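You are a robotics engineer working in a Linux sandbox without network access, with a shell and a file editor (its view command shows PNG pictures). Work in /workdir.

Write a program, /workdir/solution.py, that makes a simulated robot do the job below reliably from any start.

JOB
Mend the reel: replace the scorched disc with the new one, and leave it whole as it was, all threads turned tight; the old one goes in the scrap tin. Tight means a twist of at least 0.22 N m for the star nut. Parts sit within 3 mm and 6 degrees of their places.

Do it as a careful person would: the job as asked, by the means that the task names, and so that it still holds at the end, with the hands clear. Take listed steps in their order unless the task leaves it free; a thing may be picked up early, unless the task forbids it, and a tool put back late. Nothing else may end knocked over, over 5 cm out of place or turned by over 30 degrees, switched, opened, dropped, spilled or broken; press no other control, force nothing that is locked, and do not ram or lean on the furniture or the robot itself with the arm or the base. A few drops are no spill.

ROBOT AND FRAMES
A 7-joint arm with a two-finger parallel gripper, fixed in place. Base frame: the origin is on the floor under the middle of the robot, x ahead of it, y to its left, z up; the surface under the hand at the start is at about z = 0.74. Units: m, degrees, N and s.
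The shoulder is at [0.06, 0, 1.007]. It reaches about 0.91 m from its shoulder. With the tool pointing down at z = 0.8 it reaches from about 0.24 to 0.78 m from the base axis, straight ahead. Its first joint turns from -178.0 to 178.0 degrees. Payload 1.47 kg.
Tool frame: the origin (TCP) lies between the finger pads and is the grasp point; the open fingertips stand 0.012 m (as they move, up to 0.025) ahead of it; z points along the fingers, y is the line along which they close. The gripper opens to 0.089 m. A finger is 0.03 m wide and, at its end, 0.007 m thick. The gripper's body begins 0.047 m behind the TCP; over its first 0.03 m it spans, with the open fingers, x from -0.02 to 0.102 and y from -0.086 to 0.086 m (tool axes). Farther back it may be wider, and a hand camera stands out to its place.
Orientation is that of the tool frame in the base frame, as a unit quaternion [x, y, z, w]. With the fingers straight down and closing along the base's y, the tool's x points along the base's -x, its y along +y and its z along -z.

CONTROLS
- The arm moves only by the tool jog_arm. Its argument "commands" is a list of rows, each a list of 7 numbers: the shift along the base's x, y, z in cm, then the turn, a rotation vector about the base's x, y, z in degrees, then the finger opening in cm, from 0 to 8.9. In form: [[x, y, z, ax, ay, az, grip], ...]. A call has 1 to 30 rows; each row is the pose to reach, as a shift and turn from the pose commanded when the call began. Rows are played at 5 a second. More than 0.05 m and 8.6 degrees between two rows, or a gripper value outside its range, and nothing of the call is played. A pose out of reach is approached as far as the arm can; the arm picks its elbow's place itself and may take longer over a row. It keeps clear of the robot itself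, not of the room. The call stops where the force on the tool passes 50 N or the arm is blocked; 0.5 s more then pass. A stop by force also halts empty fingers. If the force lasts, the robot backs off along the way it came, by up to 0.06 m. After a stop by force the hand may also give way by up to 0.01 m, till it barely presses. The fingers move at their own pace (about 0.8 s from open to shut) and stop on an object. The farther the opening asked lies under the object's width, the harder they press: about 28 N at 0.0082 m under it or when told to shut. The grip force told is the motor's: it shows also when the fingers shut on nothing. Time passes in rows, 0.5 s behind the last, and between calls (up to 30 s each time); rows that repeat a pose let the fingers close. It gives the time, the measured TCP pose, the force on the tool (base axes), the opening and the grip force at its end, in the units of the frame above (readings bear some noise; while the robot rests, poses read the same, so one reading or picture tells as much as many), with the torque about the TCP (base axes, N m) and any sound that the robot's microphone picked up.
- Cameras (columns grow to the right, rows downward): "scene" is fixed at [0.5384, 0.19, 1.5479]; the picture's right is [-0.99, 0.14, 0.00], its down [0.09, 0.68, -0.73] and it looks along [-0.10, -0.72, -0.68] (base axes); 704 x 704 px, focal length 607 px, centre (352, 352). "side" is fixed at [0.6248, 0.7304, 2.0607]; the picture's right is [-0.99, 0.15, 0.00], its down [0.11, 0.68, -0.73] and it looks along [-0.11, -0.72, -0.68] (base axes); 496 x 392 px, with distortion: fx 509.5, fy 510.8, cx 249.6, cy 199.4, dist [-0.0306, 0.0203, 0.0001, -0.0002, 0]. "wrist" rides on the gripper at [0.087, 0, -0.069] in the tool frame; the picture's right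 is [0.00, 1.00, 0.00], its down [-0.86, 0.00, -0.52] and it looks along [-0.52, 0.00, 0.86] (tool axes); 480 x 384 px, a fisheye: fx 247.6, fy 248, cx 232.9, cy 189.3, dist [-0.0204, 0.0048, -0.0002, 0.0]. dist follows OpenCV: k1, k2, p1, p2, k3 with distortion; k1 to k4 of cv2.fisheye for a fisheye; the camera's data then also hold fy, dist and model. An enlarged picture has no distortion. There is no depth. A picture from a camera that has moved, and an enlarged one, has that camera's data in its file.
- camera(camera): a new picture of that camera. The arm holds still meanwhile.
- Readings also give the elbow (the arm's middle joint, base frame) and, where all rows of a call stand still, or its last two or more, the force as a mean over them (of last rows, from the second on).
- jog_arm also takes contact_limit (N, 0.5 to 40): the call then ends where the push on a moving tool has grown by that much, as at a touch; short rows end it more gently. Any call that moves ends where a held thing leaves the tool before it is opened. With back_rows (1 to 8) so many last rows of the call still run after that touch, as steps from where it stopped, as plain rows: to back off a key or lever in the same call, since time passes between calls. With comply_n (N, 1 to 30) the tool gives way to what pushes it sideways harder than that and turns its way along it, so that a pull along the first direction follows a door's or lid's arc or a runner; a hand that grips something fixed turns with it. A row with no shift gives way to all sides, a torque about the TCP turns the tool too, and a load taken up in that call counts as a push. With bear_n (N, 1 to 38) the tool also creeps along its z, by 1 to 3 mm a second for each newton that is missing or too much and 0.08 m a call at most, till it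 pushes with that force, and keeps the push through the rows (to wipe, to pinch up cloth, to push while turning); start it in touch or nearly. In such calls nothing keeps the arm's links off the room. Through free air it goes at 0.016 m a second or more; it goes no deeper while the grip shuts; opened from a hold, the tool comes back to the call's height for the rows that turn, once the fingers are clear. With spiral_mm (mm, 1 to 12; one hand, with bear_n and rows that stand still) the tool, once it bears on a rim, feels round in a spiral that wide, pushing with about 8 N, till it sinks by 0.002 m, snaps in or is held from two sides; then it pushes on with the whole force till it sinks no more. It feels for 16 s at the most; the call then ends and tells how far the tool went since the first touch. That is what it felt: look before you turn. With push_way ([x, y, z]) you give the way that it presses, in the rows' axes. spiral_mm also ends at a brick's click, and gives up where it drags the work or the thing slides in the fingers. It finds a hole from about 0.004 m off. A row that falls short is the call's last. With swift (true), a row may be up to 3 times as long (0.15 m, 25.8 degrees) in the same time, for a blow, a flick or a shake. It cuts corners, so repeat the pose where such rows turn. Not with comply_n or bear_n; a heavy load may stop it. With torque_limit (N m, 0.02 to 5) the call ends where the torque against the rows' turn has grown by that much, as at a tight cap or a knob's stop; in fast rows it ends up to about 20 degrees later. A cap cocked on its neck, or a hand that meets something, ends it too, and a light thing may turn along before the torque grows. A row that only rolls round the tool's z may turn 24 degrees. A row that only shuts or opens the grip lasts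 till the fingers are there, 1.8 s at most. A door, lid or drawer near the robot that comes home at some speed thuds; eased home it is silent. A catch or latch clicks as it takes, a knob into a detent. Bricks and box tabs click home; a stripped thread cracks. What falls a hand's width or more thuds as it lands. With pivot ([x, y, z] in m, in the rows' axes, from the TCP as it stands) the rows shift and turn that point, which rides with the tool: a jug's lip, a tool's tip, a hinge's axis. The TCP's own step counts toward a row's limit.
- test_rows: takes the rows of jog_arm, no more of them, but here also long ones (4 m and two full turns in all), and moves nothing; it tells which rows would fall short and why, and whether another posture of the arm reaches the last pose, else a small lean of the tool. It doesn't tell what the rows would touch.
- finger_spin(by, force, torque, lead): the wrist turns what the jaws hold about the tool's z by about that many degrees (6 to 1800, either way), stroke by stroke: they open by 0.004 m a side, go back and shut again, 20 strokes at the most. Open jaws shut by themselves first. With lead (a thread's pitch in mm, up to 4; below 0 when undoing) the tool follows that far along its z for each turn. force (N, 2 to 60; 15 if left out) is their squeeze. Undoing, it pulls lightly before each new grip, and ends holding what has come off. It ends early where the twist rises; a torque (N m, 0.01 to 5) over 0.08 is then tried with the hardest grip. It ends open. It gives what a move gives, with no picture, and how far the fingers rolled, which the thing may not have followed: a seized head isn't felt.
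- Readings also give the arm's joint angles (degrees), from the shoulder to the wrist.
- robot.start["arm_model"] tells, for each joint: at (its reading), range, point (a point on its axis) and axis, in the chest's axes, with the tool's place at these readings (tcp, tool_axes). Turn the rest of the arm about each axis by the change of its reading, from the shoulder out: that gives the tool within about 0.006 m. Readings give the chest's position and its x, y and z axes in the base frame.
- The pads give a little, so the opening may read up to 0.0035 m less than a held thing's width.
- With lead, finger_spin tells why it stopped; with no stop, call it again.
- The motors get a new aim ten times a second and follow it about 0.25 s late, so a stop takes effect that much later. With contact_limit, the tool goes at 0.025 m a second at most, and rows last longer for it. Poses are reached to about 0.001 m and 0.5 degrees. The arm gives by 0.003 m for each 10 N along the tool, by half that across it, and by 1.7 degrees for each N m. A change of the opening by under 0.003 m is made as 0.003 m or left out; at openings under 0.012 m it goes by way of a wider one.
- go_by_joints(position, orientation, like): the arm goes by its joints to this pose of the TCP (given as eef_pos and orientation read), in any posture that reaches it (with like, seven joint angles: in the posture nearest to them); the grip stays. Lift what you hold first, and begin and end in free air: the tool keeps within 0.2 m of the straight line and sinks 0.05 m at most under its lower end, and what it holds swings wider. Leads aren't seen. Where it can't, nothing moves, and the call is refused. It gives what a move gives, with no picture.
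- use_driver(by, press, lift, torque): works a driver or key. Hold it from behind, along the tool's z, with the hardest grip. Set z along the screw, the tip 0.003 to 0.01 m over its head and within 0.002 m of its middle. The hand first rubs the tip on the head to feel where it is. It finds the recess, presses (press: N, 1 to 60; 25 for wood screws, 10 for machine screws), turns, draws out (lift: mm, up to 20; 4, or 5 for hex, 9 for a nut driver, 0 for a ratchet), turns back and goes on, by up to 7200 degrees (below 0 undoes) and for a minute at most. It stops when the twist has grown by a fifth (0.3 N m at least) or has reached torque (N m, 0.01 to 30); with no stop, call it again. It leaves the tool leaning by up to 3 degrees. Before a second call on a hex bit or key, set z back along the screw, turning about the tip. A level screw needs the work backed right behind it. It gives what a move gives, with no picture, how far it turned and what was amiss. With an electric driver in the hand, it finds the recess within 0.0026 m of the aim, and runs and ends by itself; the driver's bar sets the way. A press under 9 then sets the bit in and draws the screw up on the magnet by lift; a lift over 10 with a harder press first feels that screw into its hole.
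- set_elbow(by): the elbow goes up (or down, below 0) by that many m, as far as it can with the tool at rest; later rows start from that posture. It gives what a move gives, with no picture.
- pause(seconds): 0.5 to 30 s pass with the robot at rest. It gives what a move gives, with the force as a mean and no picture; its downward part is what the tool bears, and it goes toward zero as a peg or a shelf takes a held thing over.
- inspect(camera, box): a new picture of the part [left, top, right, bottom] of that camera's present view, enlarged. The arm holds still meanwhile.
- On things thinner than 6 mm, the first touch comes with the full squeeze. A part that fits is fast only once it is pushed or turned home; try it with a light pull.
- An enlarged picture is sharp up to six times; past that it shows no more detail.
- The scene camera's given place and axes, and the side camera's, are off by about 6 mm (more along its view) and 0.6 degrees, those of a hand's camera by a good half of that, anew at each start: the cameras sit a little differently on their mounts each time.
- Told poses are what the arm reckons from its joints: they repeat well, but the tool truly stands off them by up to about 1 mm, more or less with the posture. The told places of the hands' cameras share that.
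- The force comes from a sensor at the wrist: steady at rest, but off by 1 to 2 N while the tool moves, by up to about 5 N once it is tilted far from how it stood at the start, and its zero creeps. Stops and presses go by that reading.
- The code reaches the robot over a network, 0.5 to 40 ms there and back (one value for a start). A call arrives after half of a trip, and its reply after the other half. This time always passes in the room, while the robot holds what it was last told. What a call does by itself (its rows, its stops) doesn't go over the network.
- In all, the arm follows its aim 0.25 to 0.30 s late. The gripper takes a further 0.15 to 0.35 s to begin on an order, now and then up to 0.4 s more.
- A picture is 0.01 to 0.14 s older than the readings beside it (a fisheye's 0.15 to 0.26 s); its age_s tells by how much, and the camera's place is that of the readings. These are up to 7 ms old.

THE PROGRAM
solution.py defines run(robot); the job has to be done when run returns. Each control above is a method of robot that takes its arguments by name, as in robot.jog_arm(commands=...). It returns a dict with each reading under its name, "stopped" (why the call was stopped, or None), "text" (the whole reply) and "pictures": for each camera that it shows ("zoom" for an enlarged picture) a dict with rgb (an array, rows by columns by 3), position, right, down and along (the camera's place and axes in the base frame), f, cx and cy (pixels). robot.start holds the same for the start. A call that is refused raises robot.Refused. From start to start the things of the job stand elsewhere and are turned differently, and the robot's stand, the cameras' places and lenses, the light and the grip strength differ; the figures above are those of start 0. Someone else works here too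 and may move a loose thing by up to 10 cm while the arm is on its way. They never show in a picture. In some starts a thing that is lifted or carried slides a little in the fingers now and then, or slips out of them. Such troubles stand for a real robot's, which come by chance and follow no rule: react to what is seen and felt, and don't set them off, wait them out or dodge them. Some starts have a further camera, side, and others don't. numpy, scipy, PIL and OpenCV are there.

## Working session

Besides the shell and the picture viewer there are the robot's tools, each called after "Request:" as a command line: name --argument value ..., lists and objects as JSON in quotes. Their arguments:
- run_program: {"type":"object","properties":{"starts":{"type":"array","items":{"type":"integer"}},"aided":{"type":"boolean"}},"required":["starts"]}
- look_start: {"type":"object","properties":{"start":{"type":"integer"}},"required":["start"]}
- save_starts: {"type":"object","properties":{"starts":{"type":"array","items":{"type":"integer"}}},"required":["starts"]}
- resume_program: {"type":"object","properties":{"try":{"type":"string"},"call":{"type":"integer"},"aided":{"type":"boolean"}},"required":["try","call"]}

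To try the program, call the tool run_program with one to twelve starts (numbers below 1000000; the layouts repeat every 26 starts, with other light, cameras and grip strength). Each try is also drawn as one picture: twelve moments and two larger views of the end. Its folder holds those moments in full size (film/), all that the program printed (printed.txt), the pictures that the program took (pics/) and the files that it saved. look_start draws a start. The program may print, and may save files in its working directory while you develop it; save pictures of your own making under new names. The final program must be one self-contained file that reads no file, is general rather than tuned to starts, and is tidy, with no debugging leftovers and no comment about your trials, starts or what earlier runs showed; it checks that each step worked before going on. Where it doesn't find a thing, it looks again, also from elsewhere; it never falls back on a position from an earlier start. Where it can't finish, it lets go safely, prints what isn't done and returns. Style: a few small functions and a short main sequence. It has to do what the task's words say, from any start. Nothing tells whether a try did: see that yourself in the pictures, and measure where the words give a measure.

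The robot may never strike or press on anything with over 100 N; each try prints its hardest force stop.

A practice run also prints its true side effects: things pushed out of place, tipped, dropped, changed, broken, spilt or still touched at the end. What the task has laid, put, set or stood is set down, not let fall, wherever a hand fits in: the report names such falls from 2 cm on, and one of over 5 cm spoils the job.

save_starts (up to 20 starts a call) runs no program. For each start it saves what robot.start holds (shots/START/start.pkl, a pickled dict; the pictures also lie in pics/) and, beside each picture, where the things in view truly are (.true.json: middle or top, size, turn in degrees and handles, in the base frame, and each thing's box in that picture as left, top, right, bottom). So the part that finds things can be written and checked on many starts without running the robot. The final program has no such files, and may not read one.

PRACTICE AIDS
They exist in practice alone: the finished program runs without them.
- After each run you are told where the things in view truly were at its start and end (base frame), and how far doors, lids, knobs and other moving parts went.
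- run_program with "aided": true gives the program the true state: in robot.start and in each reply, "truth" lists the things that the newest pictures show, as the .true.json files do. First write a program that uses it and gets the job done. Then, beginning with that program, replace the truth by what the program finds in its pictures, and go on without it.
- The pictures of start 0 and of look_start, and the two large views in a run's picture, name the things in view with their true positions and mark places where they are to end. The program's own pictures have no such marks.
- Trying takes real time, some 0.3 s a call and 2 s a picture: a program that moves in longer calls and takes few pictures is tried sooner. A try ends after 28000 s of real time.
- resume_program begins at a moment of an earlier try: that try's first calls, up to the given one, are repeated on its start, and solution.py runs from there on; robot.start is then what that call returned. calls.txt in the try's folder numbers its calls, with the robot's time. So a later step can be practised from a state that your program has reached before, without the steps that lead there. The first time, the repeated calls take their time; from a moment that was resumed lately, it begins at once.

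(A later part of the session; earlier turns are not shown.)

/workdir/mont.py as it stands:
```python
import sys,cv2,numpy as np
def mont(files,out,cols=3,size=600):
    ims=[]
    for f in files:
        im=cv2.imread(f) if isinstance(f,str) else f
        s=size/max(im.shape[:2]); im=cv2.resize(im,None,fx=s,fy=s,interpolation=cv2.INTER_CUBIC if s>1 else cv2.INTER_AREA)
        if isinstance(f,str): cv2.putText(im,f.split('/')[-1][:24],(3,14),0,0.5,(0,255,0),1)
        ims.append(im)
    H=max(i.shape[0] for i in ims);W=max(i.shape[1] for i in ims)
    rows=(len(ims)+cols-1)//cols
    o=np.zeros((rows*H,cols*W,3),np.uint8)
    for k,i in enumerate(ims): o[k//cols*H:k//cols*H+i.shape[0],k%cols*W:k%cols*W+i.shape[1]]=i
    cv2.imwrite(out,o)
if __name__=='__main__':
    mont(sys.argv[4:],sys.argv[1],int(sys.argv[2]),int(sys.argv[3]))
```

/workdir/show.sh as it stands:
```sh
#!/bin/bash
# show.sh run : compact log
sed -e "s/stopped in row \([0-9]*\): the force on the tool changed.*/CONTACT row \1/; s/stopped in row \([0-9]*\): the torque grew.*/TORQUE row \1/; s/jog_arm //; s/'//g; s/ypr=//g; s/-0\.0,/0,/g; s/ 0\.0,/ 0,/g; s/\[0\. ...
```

```bash
cd /workdir; cat tr.sh; cat dev/lib.py; ./tr.sh 020_start4 240 330 230
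```

```text
#!/bin/bash
# tr.sh run from to [width]
./show.sh runs/$1 ${4:-190} | awk -v a=$2 -v b=$3 '/^[0-9]+ /{n=$1} n>=a&&n<=b' | grep -v -E '^[0-9]+ (t[0-9]+ pause|inspect|camera)' | sed -e 's/ j7 [-0-9.]*//; s/ Tz [-0-9.]*//; s/contact_limit/cl/; s/stopped in row/STOP/'
import sys,time,glob,pickle,json,re; sys.path.insert(0,'/workdir')
exec(''.join(open(f'/workdir/src/{f}.py').read() for f in('a_head','b_vision','c_arm','d_job')))
from mont import mont
np.set_printoptions(precision=2,suppress=True,linewidth=200)
P={'star nut':NUT,'spring pack':SPRING,'thrust collar':COLLAR,'reel spool':SPOOL,'scorched disc':OLD_DISC,'new disc':NEW_DISC}
def load(run):
    L=pickle.load(open(glob.glob(f'/workdir/runs/{run}*/log.pkl')[0],'rb'))
    for e in L:
        e['pic']['rgb']=cv2.imdecode(e['pic']['rgb'],1)
        if e['q'] is not None: e['pic']['tool']=Rot.from_quat(e['q'])
        else:
            y=e['pic']['right']; a=e['pic']['along']; d=e['pic']['down']
            M=Rot.align_vectors([y,d,a],[[0,1,0],[-.857,0,-.515],[-.515,0,.857]])[0]; e['pic']['tool']=M; e['p']=e['pic']['position']-M.apply([.087,0,-.069])
    return {e['n']:e for e in L}

def mount_of(run):
    d=glob.glob(f'/workdir/runs/{run}*')[0]
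    t=open(d+'/trace.txt').read() if glob.glob(d+'/trace.txt') else open(d+'/printed.txt').read()
    m=re.findall(r'> fit_mount.*-> \(\[([^\]]*)\]',t)
    return np.array(m[-1].split(),float)
def true_top(e,name):
    for t in e['truth'] or []:
        if t['name']==name:
            c=t.get('centre',t.get('top')); z=t['foot_top_z'][1]-(0.012 if name=='reel spool' else 0)
            return np.array([c[0],c[1],z]),t
    return None,None
def sheet(items,cols=3,size=520,out='/workdir/pics/m.png'):
    ims=[]
    for run,n in items:
        if run not in _C: _C[run]=load(run)
        im=np.ascontiguousarray(_C[run][n]['pic']['rgb'][...,::-1]); cv2.putText(im,f'{run[4:]} {n}',(3,14),0,0.5,(0,255,0),1); ims.append(im)
    mont(ims,out,cols,size)
_C={}
240 t339 {rows: 6, last: [6.42, -2.51, 0, 0, 0, 45.0, 8.9]} p [460.7 157.8 915.1] yaw -88.7 F [0.3, -0.2, 0.1] o 0.0888  
   > side_looks (star nut,Pose([458.4 248.  756. ] [30.  0.  0.] s=0.32)) -> Pose([457.3 250.9 760.9] [120.  89.  -0.] s=0.61)
243 t342 {rows: 1, last: [0, 0, 0, 0, 0, 0, 8.9]} p [460.3 157.9 914.9] yaw -88.9 F [0.19, -0.49, 0.26] o 0.0888  
244 t347 {rows: 27, last: [-0.63, 10.79, 10.5, 0, 0, -147.12, 8.9]} p [ 454.1  266.1 1020.6] yaw 124.5 F [-0.1, -0.4, 0.3] o 0.0888  
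   > resting (star nut,[0.4539 0.2659 0.756 ],0.3500) -> (Pose([659.2 111.  756. ] [55.  0.  0.] s=0.50),Pose([468.8 241.6 756. ] [55.  0.  0.] s=0.40))
247 t350 {rows: 1, last: [0, 0, 0, 0, 0, 0, 8.9]} p [ 454.1  265.9 1020.6] yaw 124.2 F [-0.02, -0.32, 0.3] o 0.0888  
248 t354 {rows: 16, last: [10.27, -7.75, -5.75, 0, 0, -124.51, 8.9]} p [556.6 188.5 962.5] yaw -0.6 F [0.4, 0.6, 0.1] o 0.0888  
249 t358 {rows: 16, last: [10.27, -7.75, -5.75, 0, 0, -124.51, 8.9]} p [659.6 110.7 905. ] yaw -125.2 F [-0.3, -0.5, 0.1] o 0.0888  
   > resting (star nut,[0.6592 0.111  0.756 ],0.0900) -> (Pose([661.5 106.5 756. ] [40.  0.  0.] s=0.47),Pose([744.4 173.7 776. ] [20.  0.  0.] s=0.35))
252 t360 {rows: 3, last: [0.22, -0.45, -9.4, 0, 0, -15.0, 5.9]} p [661.6 107.  812.3] yaw -140.0 F [0, -0.6, 0.5] o 0.0588  
   > resting (star nut,[0.6615 0.1065 0.756 ],0.0250) -> (Pose([659.2 105.4 756. ] [40.  0.  0.] s=0.47),Pose([644.7 131.1 756. ] [0. 0. 0.] s=0.17))
   > close_look (star nut,Pose([661.5 106.5 756. ] [40.  0.  0.] s=0.47)) -> Pose([658.8 105.5 756. ] [39.5 -0.   0. ] s=0.47)
255 t363 {rows: 3, last: [0, 0, 9.4, 0, 0, 0, 8.9]} p [661.5 106.1 905.7] yaw -139.9 F [-0.4, 0, 0.5] o 0.0888  
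256 t369 {rows: 29, last: [-0.18, 9.0, 1.0, 0, 0, -128.86, 8.9]} p [659.5 196.7 915.2] yaw 91.3 F [-0.2, -0.3, 0.3] o 0.0888  
259 t371 {rows: 1, last: [0, 0, 0, 0, 0, 0, 8.9]} p [659.5 196.9 915.4] yaw 91.1 F [-0.16, -0.32, 0.34] o 0.0888  
260 t373 {rows: 6, last: [-6.31, -2.76, 0, 0, 0, 45.0, 8.9]} p [595.8 169.6 915.8] yaw 135.9 F [-0.4, 0.6, 0.7] o 0.0888  
263 t374 {rows: 1, last: [0, 0, 0, 0, 0, 0, 8.9]} p [596.3 168.7 914.9] yaw 136.0 F [-0.2, -0.04, 0.65] o 0.0888  
264 t378 {rows: 17, last: [0.13, -6.36, 0, 0, 0, -135.0, 8.9]} p [598.5 105.3 915.6] yaw 1.1 F [-0.2, 0, 0.2] o 0.0888  
265 t382 {rows: 17, last: [0.13, -6.36, 0, 0, 0, -135.0, 8.9]} p [599.5  41.4 914.8] yaw -134.0 F [0.2, -0.3, 0.1] o 0.0888  
268 t384 {rows: 1, last: [0, 0, 0, 0, 0, 0, 8.9]} p [599.4  41.6 915. ] yaw -133.8 F [0.07, -0.13, 0.31] o 0.0888  
269 t386 {rows: 6, last: [6.42, -2.51, 0, 0, 0, 45.0, 8.9]} p [663.9  16.3 915.5] yaw -89.0 F [0.2, -0.2, 0.6] o 0.0888  
   > side_looks (star nut,Pose([661.5 106.5 756. ] [40.  0.  0.] s=0.47)) -> Pose([662.1 109.9 751. ] [166.   13.8   8.2] s=0.45)
272 t389 {rows: 1, last: [0, 0, 0, 0, 0, 0, 5.5]} p [663.5  16.5 915.3] yaw -89.1 F [-0.02, -0.06, 0.5] o 0.0548  
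273 t391 {rows: 7, last: [-0.45, 8.9, -1.0, 0, 0, -51.64, 5.5]} p [658.9 105.6 905.7] yaw -140.4 F [-0.1, -0.3, 0.1] o 0.0548  
274 t393 {rows: 3, last: [0, 0, -10.85, 0, 0, 0, 5.5]} p [658.1 105.9 796.5] yaw -140.5 F [0.1, -0.1, 0.5] o 0.0548  
275 t394 {cl: 4, rows: 6, last: [0, 0, -3.0, 0, 0, 0, 5.5]} p [659.2 105.8 766.3] yaw -140.5 F [-0.1, -0.4, 0.7] o 0.0548  
276 t396 {rows: 2, last: [0, 0, 0, 0, 0, 0, 2.9]} p [659.3 105.8 766.4] yaw -140.5 F [0.05, -0.38, 0.77] o 0.0437  
      T new disc [0.663, 0.109, 0.745] yaw 79.0 tilt 0 [0.74, 0.75]
277 t397 {rows: 1, last: [0, 0, 0, 0, 0, 0, 5.5]} p [659.3 105.7 766.3] yaw -140.5 F [0.06, -0.38, 0.74] o 0.0548  
the fingers missed the star nut; trying again
278 t398 {rows: 4, last: [0, 0, 13.85, 0, 0, 0, 8.9]} p [658.3 105.4 904.7] yaw -140.5 F [0.3, -0.3, 0.5] o 0.0888  
   > resting (star nut,[0.6588 0.1055 0.756 ],0.0900) -> (Pose([661.  107.7 756. ] [30.  0.  0.] s=0.46),Pose([742.8 173.8 776. ] [15.  0.  0.] s=0.34))
281 t401 {rows: 1, last: [0, 0, 0, 0, 0, 0, 5.9]} p [658.7 105.4 905. ] yaw -140.5 F [0.15, -0.44, 0.81] o 0.0588  
282 t403 {rows: 7, last: [0.22, 0.22, 0, 0, 0, 50.5, 5.9]} p [661.6 107.9 905.7] yaw -90.1 F [-0.2, -0.2, 0.5] o 0.0588  
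283 t404 {rows: 3, last: [0, 0, -9.4, 0, 0, 0, 5.9]} p [661.3 108.3 811.8] yaw -90.2 F [0.2, -0.3, 0.8] o 0.0588  
   > resting (star nut,[0.661  0.1077 0.756 ],0.0250) -> (Pose([662.1 104.4 756. ] [30.  0.  0.] s=0.46),Pose([668.8 132.4 756. ] [15.  0.  0.] s=0.25))
   > close_look (star nut,Pose([661.  107.7 756. ] [30.  0.  0.] s=0.46)) -> Pose([662.4 103.8 756. ] [29.6 -0.  -0. ] s=0.46)
286 t407 {rows: 3, last: [0, 0, 9.4, 0, 0, 0, 8.9]} p [661.4 108.4 905.6] yaw -90.2 F [-0.2, -0.4, 0.4] o 0.0888  
287 t412 {rows: 23, last: [-0.18, 9.0, 1.0, 0, 0, -178.86, 8.9]} p [659.3 197.7 914.9] yaw 91.0 F [0.2, -0.2, 0.5] o 0.0888  
290 t414 {rows: 1, last: [0, 0, 0, 0, 0, 0, 8.9]} p [659.3 197.6 915. ] yaw 91.0 F [0.2, -0.22, 0.48] o 0.0888  
291 t415 {rows: 6, last: [-6.31, -2.76, 0, 0, 0, 45.0, 8.9]} p [596.1 169.2 914.8] yaw 136.4 F [0.3, -0.4, 0.5] o 0.0888  
294 t417 {rows: 1, last: [0, 0, 0, 0, 0, 0, 8.9]} p [596.1 169.6 915. ] yaw 136.3 F [0.44, -0.33, 0.62] o 0.0888  
295 t421 {rows: 17, last: [0.13, -6.36, 0, 0, 0, -135.0, 8.9]} p [597.4 106.9 916. ] yaw 1.0 F [0, -0.4, 0.8] o 0.0888  
296 t425 {rows: 17, last: [0.13, -6.36, 0, 0, 0, -135.0, 8.9]} p [598.8  43.5 915.5] yaw -133.8 F [0.3, -0.3, 0.4] o 0.0888  
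299 t427 {rows: 1, last: [0, 0, 0, 0, 0, 0, 8.9]} p [598.9  43.4 915.5] yaw -133.6 F [0.3, -0.29, 0.45] o 0.0888  
300 t429 {rows: 6, last: [6.42, -2.51, 0, 0, 0, 45.0, 8.9]} p [663.8  17.5 915.8] yaw -88.5 F [0.3, 0, 0.9] o 0.0888  
   > side_looks (star nut,Pose([661.  107.7 756. ] [30.  0.  0.] s=0.46)) -> Pose([662.9 110.6 750.5] [166.   13.8   8.2] s=0.45)
303 t432 {rows: 1, last: [0, 0, 0, 0, 0, 0, 5.5]} p [663.4  17.4 915.6] yaw -88.9 F [0.3, 0.02, 0.61] o 0.0548  
304 t433 {rows: 3, last: [-0.03, 8.6, -1.0, 0, 0, -1.54, 5.5]} p [663.  103.6 905.3] yaw -90.3 F [0.2, -0.6, 0.3] o 0.0548  
305 t435 {rows: 3, last: [0, 0, -10.85, 0, 0, 0, 5.5]} p [662.6 103.8 796.8] yaw -90.3 F [0, -0.6, 0.4] o 0.0548  
306 t436 {cl: 4, rows: 6, last: [0, 0, -3.0, 0, 0, 0, 5.5]} p [662.6 104.  766.3] yaw -90.3 F [0.3, 0, 0.0] o 0.0548  
307 t438 {rows: 2, last: [0, 0, 0, 0, 0, 0, 2.9]} p [662.7 103.9 766.5] yaw -90.3 F [0.3, -0.02, 0.25] o 0.0432  
308 t439 {rows: 1, last: [0, 0, 0, 0, 0, 0, 5.5]} p [662.6 103.9 766.5] yaw -90.3 F [0.28, -0.01, 0.23] o 0.0556  
the fingers missed the star nut; trying again
309 t441 {rows: 4, last: [0, 0, 13.85, 0, 0, 0, 8.9]} p [662.9 103.9 906.3] yaw -90.4 F [-0.1, -0.3, 0.6] o 0.0888  
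   > resting (star nut,[0.6624 0.1038 0.756 ],0.0900) -> (Pose([661.3 106.  756. ] [5. 0. 0.] s=0.47),Pose([746.4 172.1 776. ] [5. 0. 0.] s=0.34))
312 t443 {rows: 1, last: [0, 0, 0, 0, 0, 0, 5.9]} p [662.8 104.2 905.4] yaw -90.3 F [-0.2, -0.3, 0.28] o 0.0588  
313 t445 {rows: 4, last: [-0.11, 0.22, 0, 0, 0, -24.6, 5.9]} p [662.  105.9 905. ] yaw -115.1 F [0, -0.5, 0.6] o 0.0588  
314 t446 {rows: 3, last: [0, 0, -9.4, 0, 0, 0, 5.9]} p [661.9 106.4 811.8] yaw -114.9 F [0.2, 0.2, 0.8] o 0.0588  
   > resting (star nut,[0.6613 0.106  0.756 ],0.0250) -> (Pose([660.2 104.9 756. ] [35.  0.  0.] s=0.47),Pose([665.8 130.7 756. ] [35.  0.  0.] s=0.15))
   > close_look (star nut,Pose([661.3 106.  756. ] [5. 0. 0.] s=0.47)) -> Pose([659.7 104.3 756. ] [36.7  0.  -0. ] s=0.47)
317 t448 {rows: 3, last: [0, 0, 9.4, 0, 0, 0, 8.9]} p [661.6 106.2 905. ] yaw -115.0 F [0.1, -0.3, 0.8] o 0.0888  
318 t454 {rows: 26, last: [-0.18, 9.0, 1.0, 0, 0, -153.86, 8.9]} p [659.9 196.1 915.6] yaw 91.3 F [0.1, -0.5, 0.5] o 0.0888  
321 t456 {rows: 1, last: [0, 0, 0, 0, 0, 0, 8.9]} p [659.8 196.2 915.6] yaw 91.1 F [0.16, -0.51, 0.5] o 0.0888  
322 t458 {rows: 6, last: [-6.31, -2.76, 0, 0, 0, 45.0, 8.9]} p [596.6 168.2 915.7] yaw 136.1 F [0.4, -0.1, 0.3] o 0.0888  
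325 t460 {rows: 1, last: [0, 0, 0, 0, 0, 0, 8.9]} p [596.8 168.2 915.6] yaw 136.0 F [0.28, -0.19, 0.21] o 0.0888  
326 t464 {rows: 17, last: [0.13, -6.36, 0, 0, 0, -135.0, 8.9]} p [597.7 104.7 914.8] yaw 1.0 F [0.1, -0.1, 0.4] o 0.0888  
327 t467 {rows: 17, last: [0.13, -6.36, 0, 0, 0, -135.0, 8.9]} p [598.9  41.7 914.8] yaw -134.2 F [0.4, -0.3, 0.2] o 0.0888  
330 t469 {rows: 1, last: [0, 0, 0, 0, 0, 0, 8.9]} p [599.2  41.6 915.1] yaw -134.1 F [0.2, -0.2, 0.27] o 0.0888  
```

```bash
cd /workdir; ./tr.sh 020_start4 200 243 200 | grep -v rows; echo ......; ./tr.sh 020_start4 640 790 200 | grep -v -E 'rows: .*[0-9] +$' | head -70
```

```text
      T star nut [0.51, 0.248, 0.748] yaw -29.0 tilt 1 [0.74, 0.756]
      T star nut [0.51, 0.248, 0.88] yaw -29.0 tilt 1 [0.871, 0.888]
      T star nut [0.485, 0.248, 0.88] yaw -148.0 tilt 20 [0.864, 0.896]
      T star nut [0.46, 0.246, 0.879] yaw 91.0 tilt 15 [0.864, 0.894]
      T star nut [0.46, 0.246, 0.78] yaw 91.0 tilt 15 [0.765, 0.795]
      T star nut [0.462, 0.243, 0.784] yaw 42.0 tilt 84 [0.754, 0.813]
      T star nut [0.462, 0.242, 0.76] yaw 39.0 tilt 86 [0.73, 0.789]
      T star nut [0.462, 0.244, 0.76] yaw 32.0 tilt 90 [0.731, 0.788]
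#### recover star nut edge [-198.   -2.   20.] tilt 90
===== shift_part (.,.,star nut,park)
   > resting (star nut,[0.4539 0.2659 0.756 ],0.0900) -> (Pose([458.4 248.  756. ] [30.  0.  0.] s=0.32),Pose([459.5 276.  756. ] [5. 0. 0.] s=0.19))
   > resting (star nut,[0.4584 0.248  0.756 ],0.0250) -> (Pose([460.6 242.4 756. ] [15.  0.  0.] s=0.36),Pose([438.2 267.  756. ] [50.  0.  0.] s=0.13))
   > close_look (star nut,Pose([458.4 248.  756. ] [30.  0.  0.] s=0.32)) -> Pose([460.1 242.9 756. ] [18. -0.  0.] s=0.36)
   > side_looks (star nut,Pose([458.4 248.  756. ] [30.  0.  0.] s=0.32)) -> Pose([457.3 250.9 760.9] [120.  89.  -0.] s=0.61)
......
648 t912 {cl: 3, rows: 13, last: [0, 0, -6.0, 0, 0, 0, 2.36]} p [538.8 447.7 771.1] yaw -48.2 F [0.4, -0.4, 1.8] o 0.0331 CONTACT row 7
      T thrust collar [0.55, 0.435, 0.755] yaw -80.0 tilt 44 [0.736, 0.774]
      T thrust collar [0.546, 0.439, 0.745] yaw -74.0 tilt 0 [0.74, 0.75]
the thrust collar had to be tipped over; trying again
   > resting (thrust collar,[0.5462 0.438  0.75  ],0.0900) -> (Pose([545.3 439.7 750. ] [0. 0. 0.] s=0.94),Pose([611.7 364.1 750. ] [0. 0. 0.] s=0.17))
   > resting (thrust collar,[0.5453 0.4397 0.75  ],0.0250) -> (Pose([546.2 439.7 750. ] [0. 0. 0.] s=0.95),Pose([568.8 415.3 750. ] [0. 0. 0.] s=0.12))
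   > close_look (thrust collar,Pose([545.3 439.7 750. ] [0. 0. 0.] s=0.94)) -> Pose([546.3 438.6 749.9] [-0.  0.  0.] s=0.95)
      T thrust collar [0.509, 0.328, 0.775] yaw -74.0 tilt 0 [0.77, 0.78]
   > in_hand (thrust collar) -> Pose([ 0.1  0.2 16.9] [ 91.   -0.4 179.6] s=0.92)
668 t940 {cl: 3, rows: 8, last: [0, 0, -3.79, 0, 0, 0, 2.3]} p [509.5 327.3 766.3] yaw 91.1 F [-0.1, -0.6, 1.7] o 0.034 CONTACT row 8
      T thrust collar [0.51, 0.328, 0.745] yaw -74.0 tilt 0 [0.74, 0.75]
   > lower (Pose([ 0.1  0.2 16.9] [ 91.   -0.4 179.6] s=0.92),0.7500) -> -0.0006
      T thrust collar [0.509, 0.328, 0.745] yaw -75.0 tilt 0 [0.74, 0.75]
   > resting (thrust collar,[0.5084 0.3272 0.75  ],0.0900) -> (Pose([508.4 328.1 750. ] [0. 0. 0.] s=0.93),Pose([473.9 245.7 750. ] [0. 0. 0.] s=0.25))
   > resting (thrust collar,[0.5084 0.3281 0.75  ],0.0250) -> (Pose([508.4 328.9 750. ] [0. 0. 0.] s=0.96),Pose([530.2 303.7 750. ] [0. 0. 0.] s=0.14))
   > close_look (thrust collar,Pose([508.4 328.1 750. ] [0. 0. 0.] s=0.93)) -> Pose([508.8 327.4 749.9] [-0.  0.  0.] s=0.96)
   > shift_part (thrust collar,park) -> None
#### make thrust collar lean
   > resting (thrust collar,[0.5088 0.3274 0.7499],0.0900) -> (Pose([507.9 328.3 750. ] [0. 0. 0.] s=0.95),Pose([472.6 244.3 750. ] [0. 0. 0.] s=0.23))
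   > resting (thrust collar,[0.5079 0.3283 0.75  ],0.0250) -> (Pose([508.8 328.3 750. ] [0. 0. 0.] s=0.96),Pose([486.9 303.9 750. ] [0. 0. 0.] s=0.14))
   > close_look (thrust collar,Pose([507.9 328.3 750. ] [0. 0. 0.] s=0.95)) -> Pose([508.7 327.4 749.9] [0. 0. 0.] s=0.96)
   > resting (thrust collar,[0.5087 0.3274 0.7499],0.0900) -> (Pose([507.9 328.2 750. ] [0. 0. 0.] s=0.94),Pose([472.6 245.9 750. ] [0. 0. 0.] s=0.24))
   > resting (thrust collar,[0.5079 0.3282 0.75  ],0.0250) -> (Pose([507.9 328.2 750. ] [0. 0. 0.] s=0.95),Pose([486.9 303.9 750. ] [0. 0. 0.] s=0.13))
   > close_look (thrust collar,Pose([507.9 328.2 750. ] [0. 0. 0.] s=0.94)) -> Pose([508.5 327.5 749.9] [-0.  0.  0.] s=0.95)
697 t972 {cl: 3, rows: 7, last: [0, 0, -3.0, 0, 0, 0, 2.3]} p [580.6 244.8 788.5] yaw 1.0 F [0, -0.4, 1.6] o 0.034 CONTACT row 6
      T thrust collar [0.582, 0.245, 0.767] yaw -165.0 tilt 0 [0.762, 0.772]
      T thrust collar [0.573, 0.244, 0.756] yaw -94.0 tilt 90 [0.735, 0.777]
      T thrust collar [0.573, 0.244, 0.756] yaw -93.0 tilt 90 [0.735, 0.777]
#### recover thrust collar lean [-87.  -4.  16.] tilt 90
===== shift_part (.,.,thrust collar,park)
   > resting (thrust collar,[0.5449 0.2414 0.75  ],0.0900) -> (Pose([572.6 243.9 750. ] [0. 0. 0.] s=0.44),Pose([514.6 182.6 750. ] [0. 0. 0.] s=0.43))
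   > resting (thrust collar,[0.5726 0.2439 0.75  ],0.0250) -> (Pose([571.7 244.7 750. ] [0. 0. 0.] s=0.52),Pose([581.  267.4 750. ] [0. 0. 0.] s=0.12))
   > close_look (thrust collar,Pose([572.6 243.9 750. ] [0. 0. 0.] s=0.44)) -> Pose([573.9 244.  750. ] [-0.  0. -0.] s=0.52)
   > side_looks (thrust collar,Pose([572.6 243.9 750. ] [0. 0. 0.] s=0.44)) -> Pose([567.6 244.4 757.3] [180.  89.   0.] s=0.66)
732 t1024 {cl: 4, rows: 7, last: [0, 0, -3.0, 0, 0, 0, 4.96]} p [573.8 244.2 784.7] yaw 179.8 F [0.1, 0, 1.6] o 0.0499 CONTACT row 7
      T thrust collar [0.572, 0.244, 0.756] yaw -91.0 tilt 90 [0.735, 0.777]
the fingers missed the thrust collar; trying again
   > resting (thrust collar,[0.5676 0.2444 0.7573],0.0900) -> (Pose([572.7 244.4 750. ] [0. 0. 0.] s=0.47),Pose([516.4 178.1 750. ] [0. 0. 0.] s=0.35))
   > resting (thrust collar,[0.5727 0.2444 0.75  ],0.0250) -> (Pose([571.  243.6 750. ] [0. 0. 0.] s=0.51),Pose([577.7 268.  750. ] [0. 0. 0.] s=0.14))
   > close_look (thrust collar,Pose([572.7 244.4 750. ] [0. 0. 0.] s=0.47)) -> Pose([573.2 243.7 750. ] [-0.  0.  0.] s=0.51)
   > side_looks (thrust collar,Pose([572.7 244.4 750. ] [0. 0. 0.] s=0.47)) -> Pose([567.5 244.3 757.8] [180.  89.   0.] s=0.68)
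763 t1070 {cl: 4, rows: 7, last: [0, 0, -3.0, 0, 0, 0, 4.96]} p [573.9 242.6 785. ] yaw 180.0 F [-0.1, -0.2, 1.5] o 0.0499 CONTACT row 7
      T thrust collar [0.572, 0.244, 0.756] yaw -90.0 tilt 90 [0.735, 0.777]
the fingers missed the thrust collar; trying again
   > resting (thrust collar,[0.5675 0.2443 0.7578],0.0900) -> (Pose([572.6 244.3 750. ] [0. 0. 0.] s=0.47),Pose([517.1 177.9 750. ] [0. 0. 0.] s=0.37))
   > resting (thrust collar,[0.5726 0.2443 0.75  ],0.0250) -> (Pose([570.9 244.3 750. ] [0. 0. 0.] s=0.49),Pose([577.6 267.8 750. ] [0. 0. 0.] s=0.11))
   > close_look (thrust collar,Pose([572.6 244.3 750. ] [0. 0. 0.] s=0.47)) -> Pose([572.9 244.8 750. ] [-0.  0.  0.] s=0.49)
   > side_looks (thrust collar,Pose([572.6 244.3 750. ] [0. 0. 0.] s=0.47)) -> Pose([567.  244.  757.9] [180.  89.   0.] s=0.67)
```

```bash
cd /workdir; ./tr.sh 020_start4 1190 1300 200 | head -110
```

```text
1190 t1663 {rows: 2, last: [6.26, 0.58, 0, -0.01, 0, 0, 3.4]} p [441.7 276.2 904.4] yaw 91.0 F [0.1, -0.3, 0.6] o 0.0439  
      T scorched disc [0.442, 0.276, 0.882] yaw -65.0 tilt 0 [0.877, 0.887]
1191 t1664 {rows: 3, last: [0, 0, -10.71, 0, 0, 0, 3.4]} p [440.6 276.9 797.8] yaw 91.1 F [0.2, -0.4, 0.4] o 0.0439  
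      T scorched disc [0.441, 0.276, 0.775] yaw -64.0 tilt 0 [0.77, 0.78]
      T scorched disc [0.44, 0.276, 0.775] yaw -65.0 tilt 0 [0.77, 0.78]
   > in_hand (scorched disc) -> Pose([-0.5  0.2 18. ] [  91.1   -0.  -179.9] s=0.86)
1194 t1666 {rows: 1, last: [-0.02, 0.05, 0.01, 0, 0, 0, 3.4]} p [440.5 276.4 797.7] yaw 91.1 F [0, -0.4, 0.4] o 0.0439  
1195 t1669 {cl: 3, rows: 8, last: [0, 0, -3.77, 0, 0, 0, 3.4]} p [441.3 276.3 767.5] yaw 91.1 F [0.3, -0.3, 1.2] o 0.0439 CONTACT row 8
      T scorched disc [0.441, 0.276, 0.745] yaw -64.0 tilt 0 [0.74, 0.75]
   > lower (Pose([-0.5  0.2 18. ] [  91.1   -0.  -179.9] s=0.86),0.7500) -> -0.0005
1196 t1670 {rows: 1, last: [0, 0, 0, 0, 0, 0, 6.0]} p [440.9 277.1 767.4] yaw 91.1 F [0.26, -0.27, 0.92] o 0.06  
      T scorched disc [0.441, 0.277, 0.745] yaw -64.0 tilt 0 [0.74, 0.75]
1197 t1671 {rows: 4, last: [0, 0, 13.75, 0, 0, 0, 6.0]} p [440.2 277.2 905.8] yaw 91.0 F [0.2, 0.1, 1.1] o 0.06  
1198 t1673 {rows: 1, last: [0.02, -0.05, 0, 0, 0, 0, 8.9]} p [441.  276.6 905.1] yaw 91.1 F [-0.1, -0.1, 1.1] o 0.0888  
   > resting (scorched disc,[0.4394 0.2758 0.75  ],0.0900) -> (Pose([440.5 278.  750. ] [0. 0. 0.] s=0.82),Pose([460.2 241.9 750. ] [0. 0. 0.] s=0.36))
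1201 t1675 {rows: 3, last: [0.11, 0.22, -10.0, 0, 0, 0, 6.4]} p [442.3 278.6 804.9] yaw 91.0 F [0.5, -0.5, 0.7] o 0.064  
   > resting (scorched disc,[0.4405 0.278  0.75  ],0.0250) -> (Pose([440.5 276.9 750. ] [0. 0. 0.] s=0.84),Pose([464.5 256.1 750. ] [0. 0. 0.] s=0.14))
   > close_look (scorched disc,Pose([440.5 278.  750. ] [0. 0. 0.] s=0.82)) -> Pose([440.9 276.7 749.9] [-0.  0.  0.] s=0.84)
   > shift_part (scorched disc,park) -> None
#### make scorched disc lean
1205 t1677 {rows: 3, last: [0.05, -0.13, 10.0, 0, 0, 0, 8.9]} p [442.  276.7 904.7] yaw 91.0 F [0.1, -0.3, 0.1] o 0.0888  
   > resting (scorched disc,[0.4409 0.2767 0.7499],0.0900) -> (Pose([440.9 277.8 750. ] [0. 0. 0.] s=0.82),Pose([458.4 226.4 750. ] [0. 0. 0.] s=0.32))
1208 t1680 {rows: 3, last: [0, 0.11, -10.0, 0, 0, 0, 6.4]} p [442.3 278.3 805.1] yaw 91.1 F [0.1, -0.4, 0.8] o 0.064  
   > resting (scorched disc,[0.4409 0.2778 0.75  ],0.0250) -> (Pose([440.9 276.7 750. ] [0. 0. 0.] s=0.84),Pose([465.  255.9 750. ] [0. 0. 0.] s=0.16))
   > close_look (scorched disc,Pose([440.9 277.8 750. ] [0. 0. 0.] s=0.82)) -> Pose([440.8 276.6 749.9] [-0.  0.  0.] s=0.84)
1211 t1682 {rows: 3, last: [-0.01, -0.12, 10.0, 0, 0, 0, 8.9]} p [442.1 277.2 905. ] yaw 91.0 F [0.1, -0.2, 0.7] o 0.0888  
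   > resting (scorched disc,[0.4408 0.2766 0.7499],0.0900) -> (Pose([440.8 277.7 750. ] [0. 0. 0.] s=0.83),Pose([459.4 241.6 750. ] [0. 0. 0.] s=0.35))
1214 t1685 {rows: 3, last: [0, 0.11, -10.0, 0, 0, 0, 6.4]} p [442.3 277.8 804.7] yaw 91.1 F [0.3, -0.4, 0.9] o 0.064  
   > resting (scorched disc,[0.4408 0.2777 0.75  ],0.0250) -> (Pose([440.8 276.6 750. ] [0. 0. 0.] s=0.84),Pose([464.9 255.8 750. ] [0. 0. 0.] s=0.15))
   > close_look (scorched disc,Pose([440.8 277.7 750. ] [0. 0. 0.] s=0.83)) -> Pose([440.7 276.7 749.9] [-0. -0.  0.] s=0.84)
1217 t1687 {rows: 1, last: [-0.01, -0.1, -0.71, 0, 0, 0, 6.0]} p [441.8 277.6 797.9] yaw 91.1 F [0, -0.7, 0.5] o 0.06  
1218 t1689 {cl: 4, rows: 6, last: [0, 0, -3.0, 0, 0, 0, 6.0]} p [442.9 277.1 768. ] yaw 91.0 F [0.3, -0.4, 0.9] o 0.06  
1219 t1690 {rows: 2, last: [0, 0, 0, 0, 0, 0, 3.4]} p [442.9 277.1 768.1] yaw 91.0 F [0.17, -0.38, 0.94] o 0.0439  
      T scorched disc [0.443, 0.277, 0.745] yaw -64.0 tilt 0 [0.74, 0.75]
1220 t1692 {cl: 12, rows: 5, last: [0, 0, 2.0, 0, 0, 0, 3.4]} p [442.2 277.3 787.9] yaw 91.1 F [-0.4, -0.4, 0.6] o 0.0439  
      T scorched disc [0.442, 0.277, 0.765] yaw -64.0 tilt 0 [0.76, 0.77]
1221 t1693 {rows: 3, last: [0, 0, 11.71, 0, 0, 0, 3.4]} p [442.  277.  905.2] yaw 91.0 F [0.1, 0.1, 0.5] o 0.0439  
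      T scorched disc [0.442, 0.276, 0.882] yaw -64.0 tilt 0 [0.877, 0.887]
1222 t1695 {rows: 6, last: [19.56, 5.82, 0, 0, 0, 0, 3.4]} p [637.9 335.2 905.4] yaw 91.1 F [0.2, -0.6, 0.8] o 0.0439  
      T scorched disc [0.638, 0.335, 0.882] yaw -64.0 tilt 0 [0.877, 0.887]
1223 t1697 {rows: 3, last: [0, 0, -9.71, 0, 0, 0, 3.4]} p [638.6 335.3 809.1] yaw 91.0 F [0.1, -0.1, 0.9] o 0.0439  
      T scorched disc [0.639, 0.335, 0.786] yaw -64.0 tilt 0 [0.781, 0.791]
1224 t1698 {cl: 3, rows: 7, last: [0, 0, -3.0, 0, 0, 0, 3.4]} p [638.6 335.7 790. ] yaw 91.0 F [0.2, -0.4, 1.2] o 0.0439 CONTACT row 6
      T scorched disc [0.639, 0.335, 0.767] yaw -64.0 tilt 2 [0.761, 0.773]
1225 t1701 {rows: 1, last: [0, 0, 0, 0, 0, 0, 6.0]} p [637.7 335.2 788.9] yaw 91.0 F [0.22, -0.5, 0.7] o 0.06  
      T scorched disc [0.641, 0.338, 0.76] yaw -49.0 tilt 51 [0.734, 0.786]
1226 t1702 {rows: 2, last: [0, 0, 5.0, 0, 0, 0, 6.0]} p [637.6 335.  838.5] yaw 91.0 F [-0.3, -0.5, -0.2] o 0.06  
1227 t1703 {rows: 3, last: [0, 0, 8.5, 0, 0, 0, 8.9]} p [637.5 335.4 924.3] yaw 91.0 F [0.1, -0.4, 1.3] o 0.0888  
#### recover scorched disc lean [-17.  88.  20.] tilt 51
===== shift_part (.,.,scorched disc,park)
1229 t1704 {rows: 1, last: [0, 0, 0, 0, 0, 0, 8.9]} p [637.6 335.1 923.5] yaw 91.0 F [0.09, -0.45, 0.96] o 0.0888  
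1230 t1705 {rows: 1, last: [-1.99, 2.14, -2.0, 0, 0, 0, 8.9]} p [617.5 356.7 903.7] yaw 91.0 F [-0.2, 0.1, 0.3] o 0.0888  
   > resting (scorched disc,[0.6164 0.3563 0.75  ],0.0900) -> (Pose([642.7 333.3 750. ] [0. 0. 0.] s=0.76),Pose([658.8 252.4 791. ] [0. 0. 0.] s=0.23))
1233 t1707 {rows: 1, last: [0, 0, 0, 0, 0, 0, 6.4]} p [617.6 356.4 903.7] yaw 91.0 F [0, -0.23, 0.81] o 0.064  
1234 t1709 {rows: 1, last: [2.63, -2.3, 0, 0, 0, 0, 6.4]} p [643.8 334.7 904.2] yaw 91.1 F [-0.1, -0.5, 0.6] o 0.064  
1235 t1711 {rows: 3, last: [0, 0, -10.0, 0, 0, 0, 6.4]} p [644.5 333.8 804.6] yaw 91.0 F [0, -0.1, 0.6] o 0.064  
   > resting (scorched disc,[0.6427 0.3333 0.75  ],0.0250) -> (Pose([640.5 335.5 750. ] [0. 0. 0.] s=0.50))
   > close_look (scorched disc,Pose([642.7 333.3 750. ] [0. 0. 0.] s=0.76)) -> Pose([640.2 334.5 750. ] [ 0.  0. -0.] s=0.50)
1238 t1713 {rows: 3, last: [0, 0, 10.0, 0, 0, 0, 8.9]} p [643.6 333.7 903.9] yaw 91.1 F [0.1, -0.1, 0.5] o 0.0888  
1239 t1714 {rows: 3, last: [-1.63, 7.94, 1.0, 0, 0, 0, 8.9]} p [627.5 413.4 914.3] yaw 91.0 F [-0.3, -0.4, 0.6] o 0.0888  
1242 t1716 {rows: 1, last: [0, 0, 0, 0, 0, 0, 8.9]} p [627.5 413.2 914.4] yaw 91.0 F [-0.09, -0.38, 0.57] o 0.0888  
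1243 t1718 {rows: 6, last: [-4.86, -1.7, 0, 0, 0, 45.0, 8.9]} p [579.7 396.1 913.7] yaw 136.1 F [0.2, -0.3, 0.8] o 0.0888  
1246 t1720 {rows: 1, last: [0, 0, 0, 0, 0, 0, 8.9]} p [579.3 396.5 914.2] yaw 135.9 F [0.27, -0.3, 0.84] o 0.0888  
1247 t1724 {rows: 17, last: [0.13, -6.36, 0, 0, 0, -135.0, 8.9]} p [580.6 332.4 914.4] yaw 0.7 F [0.1, -0.2, 0.8] o 0.0888  
1248 t1728 {rows: 17, last: [0.13, -6.36, 0, 0, 0, -135.0, 8.9]} p [582.4 268.8 914.1] yaw -133.9 F [0.3, -0.2, 1.1] o 0.0888  
1251 t1729 {rows: 1, last: [0, 0, 0, 0, 0, 0, 8.9]} p [582.4 268.9 914.1] yaw -133.8 F [0.25, -0.23, 0.99] o 0.0888  
1252 t1731 {rows: 6, last: [6.42, -2.51, 0, 0, 0, 45.0, 8.9]} p [645.9 243.9 914.1] yaw -89.0 F [0.6, -0.5, 0.8] o 0.0888  
   > side_looks (scorched disc,Pose([642.7 333.3 750. ] [0. 0. 0.] s=0.76)) -> Pose([640.6 340.  762.6] [129.2  37.8  26.6] s=0.88)
1255 t1735 {rows: 1, last: [0, 0, 0, 0, 0, 0, 6.0]} p [645.8 243.9 914. ] yaw -89.0 F [0.44, -0.44, 0.86] o 0.06  
1256 t1738 {rows: 11, last: [-8.79, 7.64, -1.0, -43.95, -11.78, -28.43, 6.0]} p [558.4 320.4 904.5] yaw -128.0 F [-0.9, -1.2, 1.4] o 0.0595  
1257 t1739 {rows: 3, last: [0.84, 0.54, -10.85, 0, 0, 0, 6.0]} p [566.3 325.8 794.4] yaw -127.9 F [-1.1, -1.0, 1.4] o 0.0595  
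1258 t1740 {cl: 4, rows: 17, last: [7.57, 2.75, -2.12, 0, 0, 0, 6.0]} p [569.2 325.9 795. ] yaw -127.8 F [-1.0, -0.8, 1.7] o 0.06  out of reach, approached as far as the ar
1259 t1741 {rows: 1, last: [0, 0, 0.15, 0, 0, 0, 6.0]} p [569.1 325.7 795.7] yaw -127.9 F [-0.7, -0.7, 1.6] o 0.06  
1260 t1742 {rows: 2, last: [0, 0, 0, 0, 0, 0, 3.4]} p [569.2 325.6 795.7] yaw -127.4 F [-0.77, -0.64, 1.59] o 0.034  
1261 t1744 {rows: 1, last: [0, 0, 0, 0, 0, 0, 6.0]} p [569.2 325.6 795.8] yaw -127.4 F [-0.81, -0.6, 1.63] o 0.06  
the fingers missed the scorched disc; trying again
1262 t1745 {rows: 3, last: [-1.01, -0.65, 10.85, 0, 0, 0, 8.9]} p [559.7 318.8 903.4] yaw -127.8 F [-1.2, -0.8, 1.3] o 0.0888  
1263 t1750 {rows: 17, last: [4.08, 1.03, 0, 16.58, 59.22, 87.3, 8.9]} p [599.9 329.7 903.6] yaw -13.4 F [-0.9, -0.5, 0.8] o 0.0888  
1264 t1754 {rows: 17, last: [4.08, 1.03, 0, 16.63, 20.0, 103.57, 8.9]} p [641.2 339.4 903.7] yaw 90.8 F [0.4, -0.2, 0.5] o 0.0888  
   > resting (scorched disc,[0.6406 0.34   0.7626],0.0900) -> (Pose([639.5 335.6 750. ] [0. 0. 0.] s=0.87),Pose([657.7 252.4 791. ] [0. 0. 0.] s=0.13))
1267 t1757 {rows: 3, last: [-0.11, -0.44, -10.0, 0, 0, 0, 6.4]} p [640.  335.9 804.7] yaw 90.8 F [0.6, -0.5, 0.8] o 0.064  
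   > resting (scorched disc,[0.6395 0.3356 0.75  ],0.0250) -> (Pose([640.6 335.6 750. ] [0. 0. 0.] s=0.50),Pose([615.4 349.9 750. ] [0. 0. 0.] s=-0.02))
   > close_look (scorched disc,Pose([639.5 335.6 750. ] [0. 0. 0.] s=0.87)) -> Pose([640.5 334.4 750. ] [-0.  0.  0.] s=0.50)
1270 t1759 {rows: 3, last: [0, 0, 10.0, 0, 0, 0, 8.9]} p [639.5 335.  904. ] yaw 90.9 F [0.4, -0.3, 0.2] o 0.0888  
1271 t1760 {rows: 3, last: [-1.47, 8.05, 1.0, 0, 0, 0, 8.9]} p [625.  416.6 914.4] yaw 90.9 F [0.3, -0.3, 0.2] o 0.0888  
1274 t1763 {rows: 1, last: [0, 0, 0, 0, 0, 0, 8.9]} p [625.1 416.1 914.1] yaw 90.8 F [0.1, -0.52, 0.99] o 0.0888  
1275 t1765 {rows: 6, last: [-5.02, -1.81, 0, 0, 0, 45.0, 8.9]} p [574.7 398.3 914. ] yaw 136.3 F [-0.1, -0.4, 0.6] o 0.0888  
1278 t1766 {rows: 1, last: [0, 0, 0, 0, 0, 0, 8.9]} p [575.1 398.2 914. ] yaw 136.1 F [-0.05, -0.27, 0.46] o 0.0888  
1279 t1770 {rows: 17, last: [0.13, -6.36, 0, 0, 0, -135.0, 8.9]} p [576.4 334.6 913.9] yaw 0.9 F [0, -0.2, 0.7] o 0.0888  
1280 t1774 {rows: 17, last: [0.13, -6.36, 0, 0, 0, -135.0, 8.9]} p [577.8 270.8 914.7] yaw -134.2 F [0.8, 0.1, 1.0] o 0.0888  
1283 t1776 {rows: 1, last: [0, 0, 0, 0, 0, 0, 8.9]} p [577.9 270.4 914.5] yaw -134.2 F [0.35, -0.24, 1.0] o 0.0888  
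1284 t1778 {rows: 6, last: [6.42, -2.51, 0, 0, 0, 45.0, 8.9]} p [641.7 245.3 914.3] yaw -89.1 F [0.5, 0, 0.9] o 0.0888  
   > side_looks (scorched disc,Pose([639.5 335.6 750. ] [0. 0. 0.] s=0.87)) -> Pose([640.7 340.3 762.8] [129.2  37.8  26.6] s=0.88)
1287 t1781 {rows: 1, last: [0, 0, 0, 0, 0, 0, 6.0]} p [641.6 245.3 914.2] yaw -89.4 F [0.28, -0.07, 0.84] o 0.06  
1288 t1784 {rows: 11, last: [-8.47, 7.44, -1.0, -43.95, -11.78, -28.43, 6.0]} p [557.4 319.9 903.8] yaw -128.2 F [-1.1, -0.7, 1.1] o 0.06  
1289 t1786 {rows: 3, last: [0.67, 0.43, -10.83, 0, 0, 0, 6.0]} p [563.8 323.5 794.9] yaw -128.2 F [-0.7, -1.1, 1.0] o 0.06  
1290 t1787 {cl: 4, rows: 18, last: [7.73, 2.86, -2.12, 0, 0, 0, 6.0]} p [570.3 326.2 792.6] yaw -128.1 F [-1.0, -0.8, 1.7] o 0.06  out of reach, approached as far as the ar
1291 t1788 {rows: 1, last: [0, 0, 0.15, 0, 0, 0, 6.0]} p [570.1 325.9 794.9] yaw -128.3 F [-1.3, -0.5, 1.7] o 0.06  
1292 t1789 {rows: 2, last: [0, 0, 0, 0, 0, 0, 3.4]} p [570.  326.  794.8] yaw -128.1 F [-1.29, -0.86, 1.59] o 0.034  
1293 t1790 {rows: 1, last: [0, 0, 0, 0, 0, 0, 6.0]} p [570.  326.  794.8] yaw -128.1 F [-1.3, -0.84, 1.58] o 0.06  
the fingers missed the scorched disc; trying again
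1294 t1792 {rows: 3, last: [-1.18, -0.75, 11.09, 0, 0, 0, 8.9]} p [558.8 318.4 904.7] yaw -128.1 F [-0.9, -0.7, 1.0] o 0.0888  
1295 t1796 {rows: 17, last: [4.11, 1.08, 0, 16.61, 58.78, 87.85, 8.9]} p [600.1 329.3 905.8] yaw -13.1 F [-0.6, -0.3, 0.6] o 0.0888  
1296 t1800 {rows: 17, last: [4.11, 1.08, 0, 16.5, 19.8, 103.85, 8.9]} p [641.2 340.2 905.9] yaw 91.5 F [0.3, -0.6, 0.7] o 0.0888  
   > resting (scorched disc,[0.6407 0.3403 0.7628],0.0900) -> (Pose([640.7 334.8 750. ] [0. 0. 0.] s=0.85),Pose([657.7 252.4 791. ] [0. 0. 0.] s=0.09))
1299 t1802 {rows: 3, last: [0, -0.55, -10.0, 0, 0, 0, 6.4]} p [640.3 334.  805. ] yaw 91.3 F [0.1, -0.2, 0.4] o 0.064  
```

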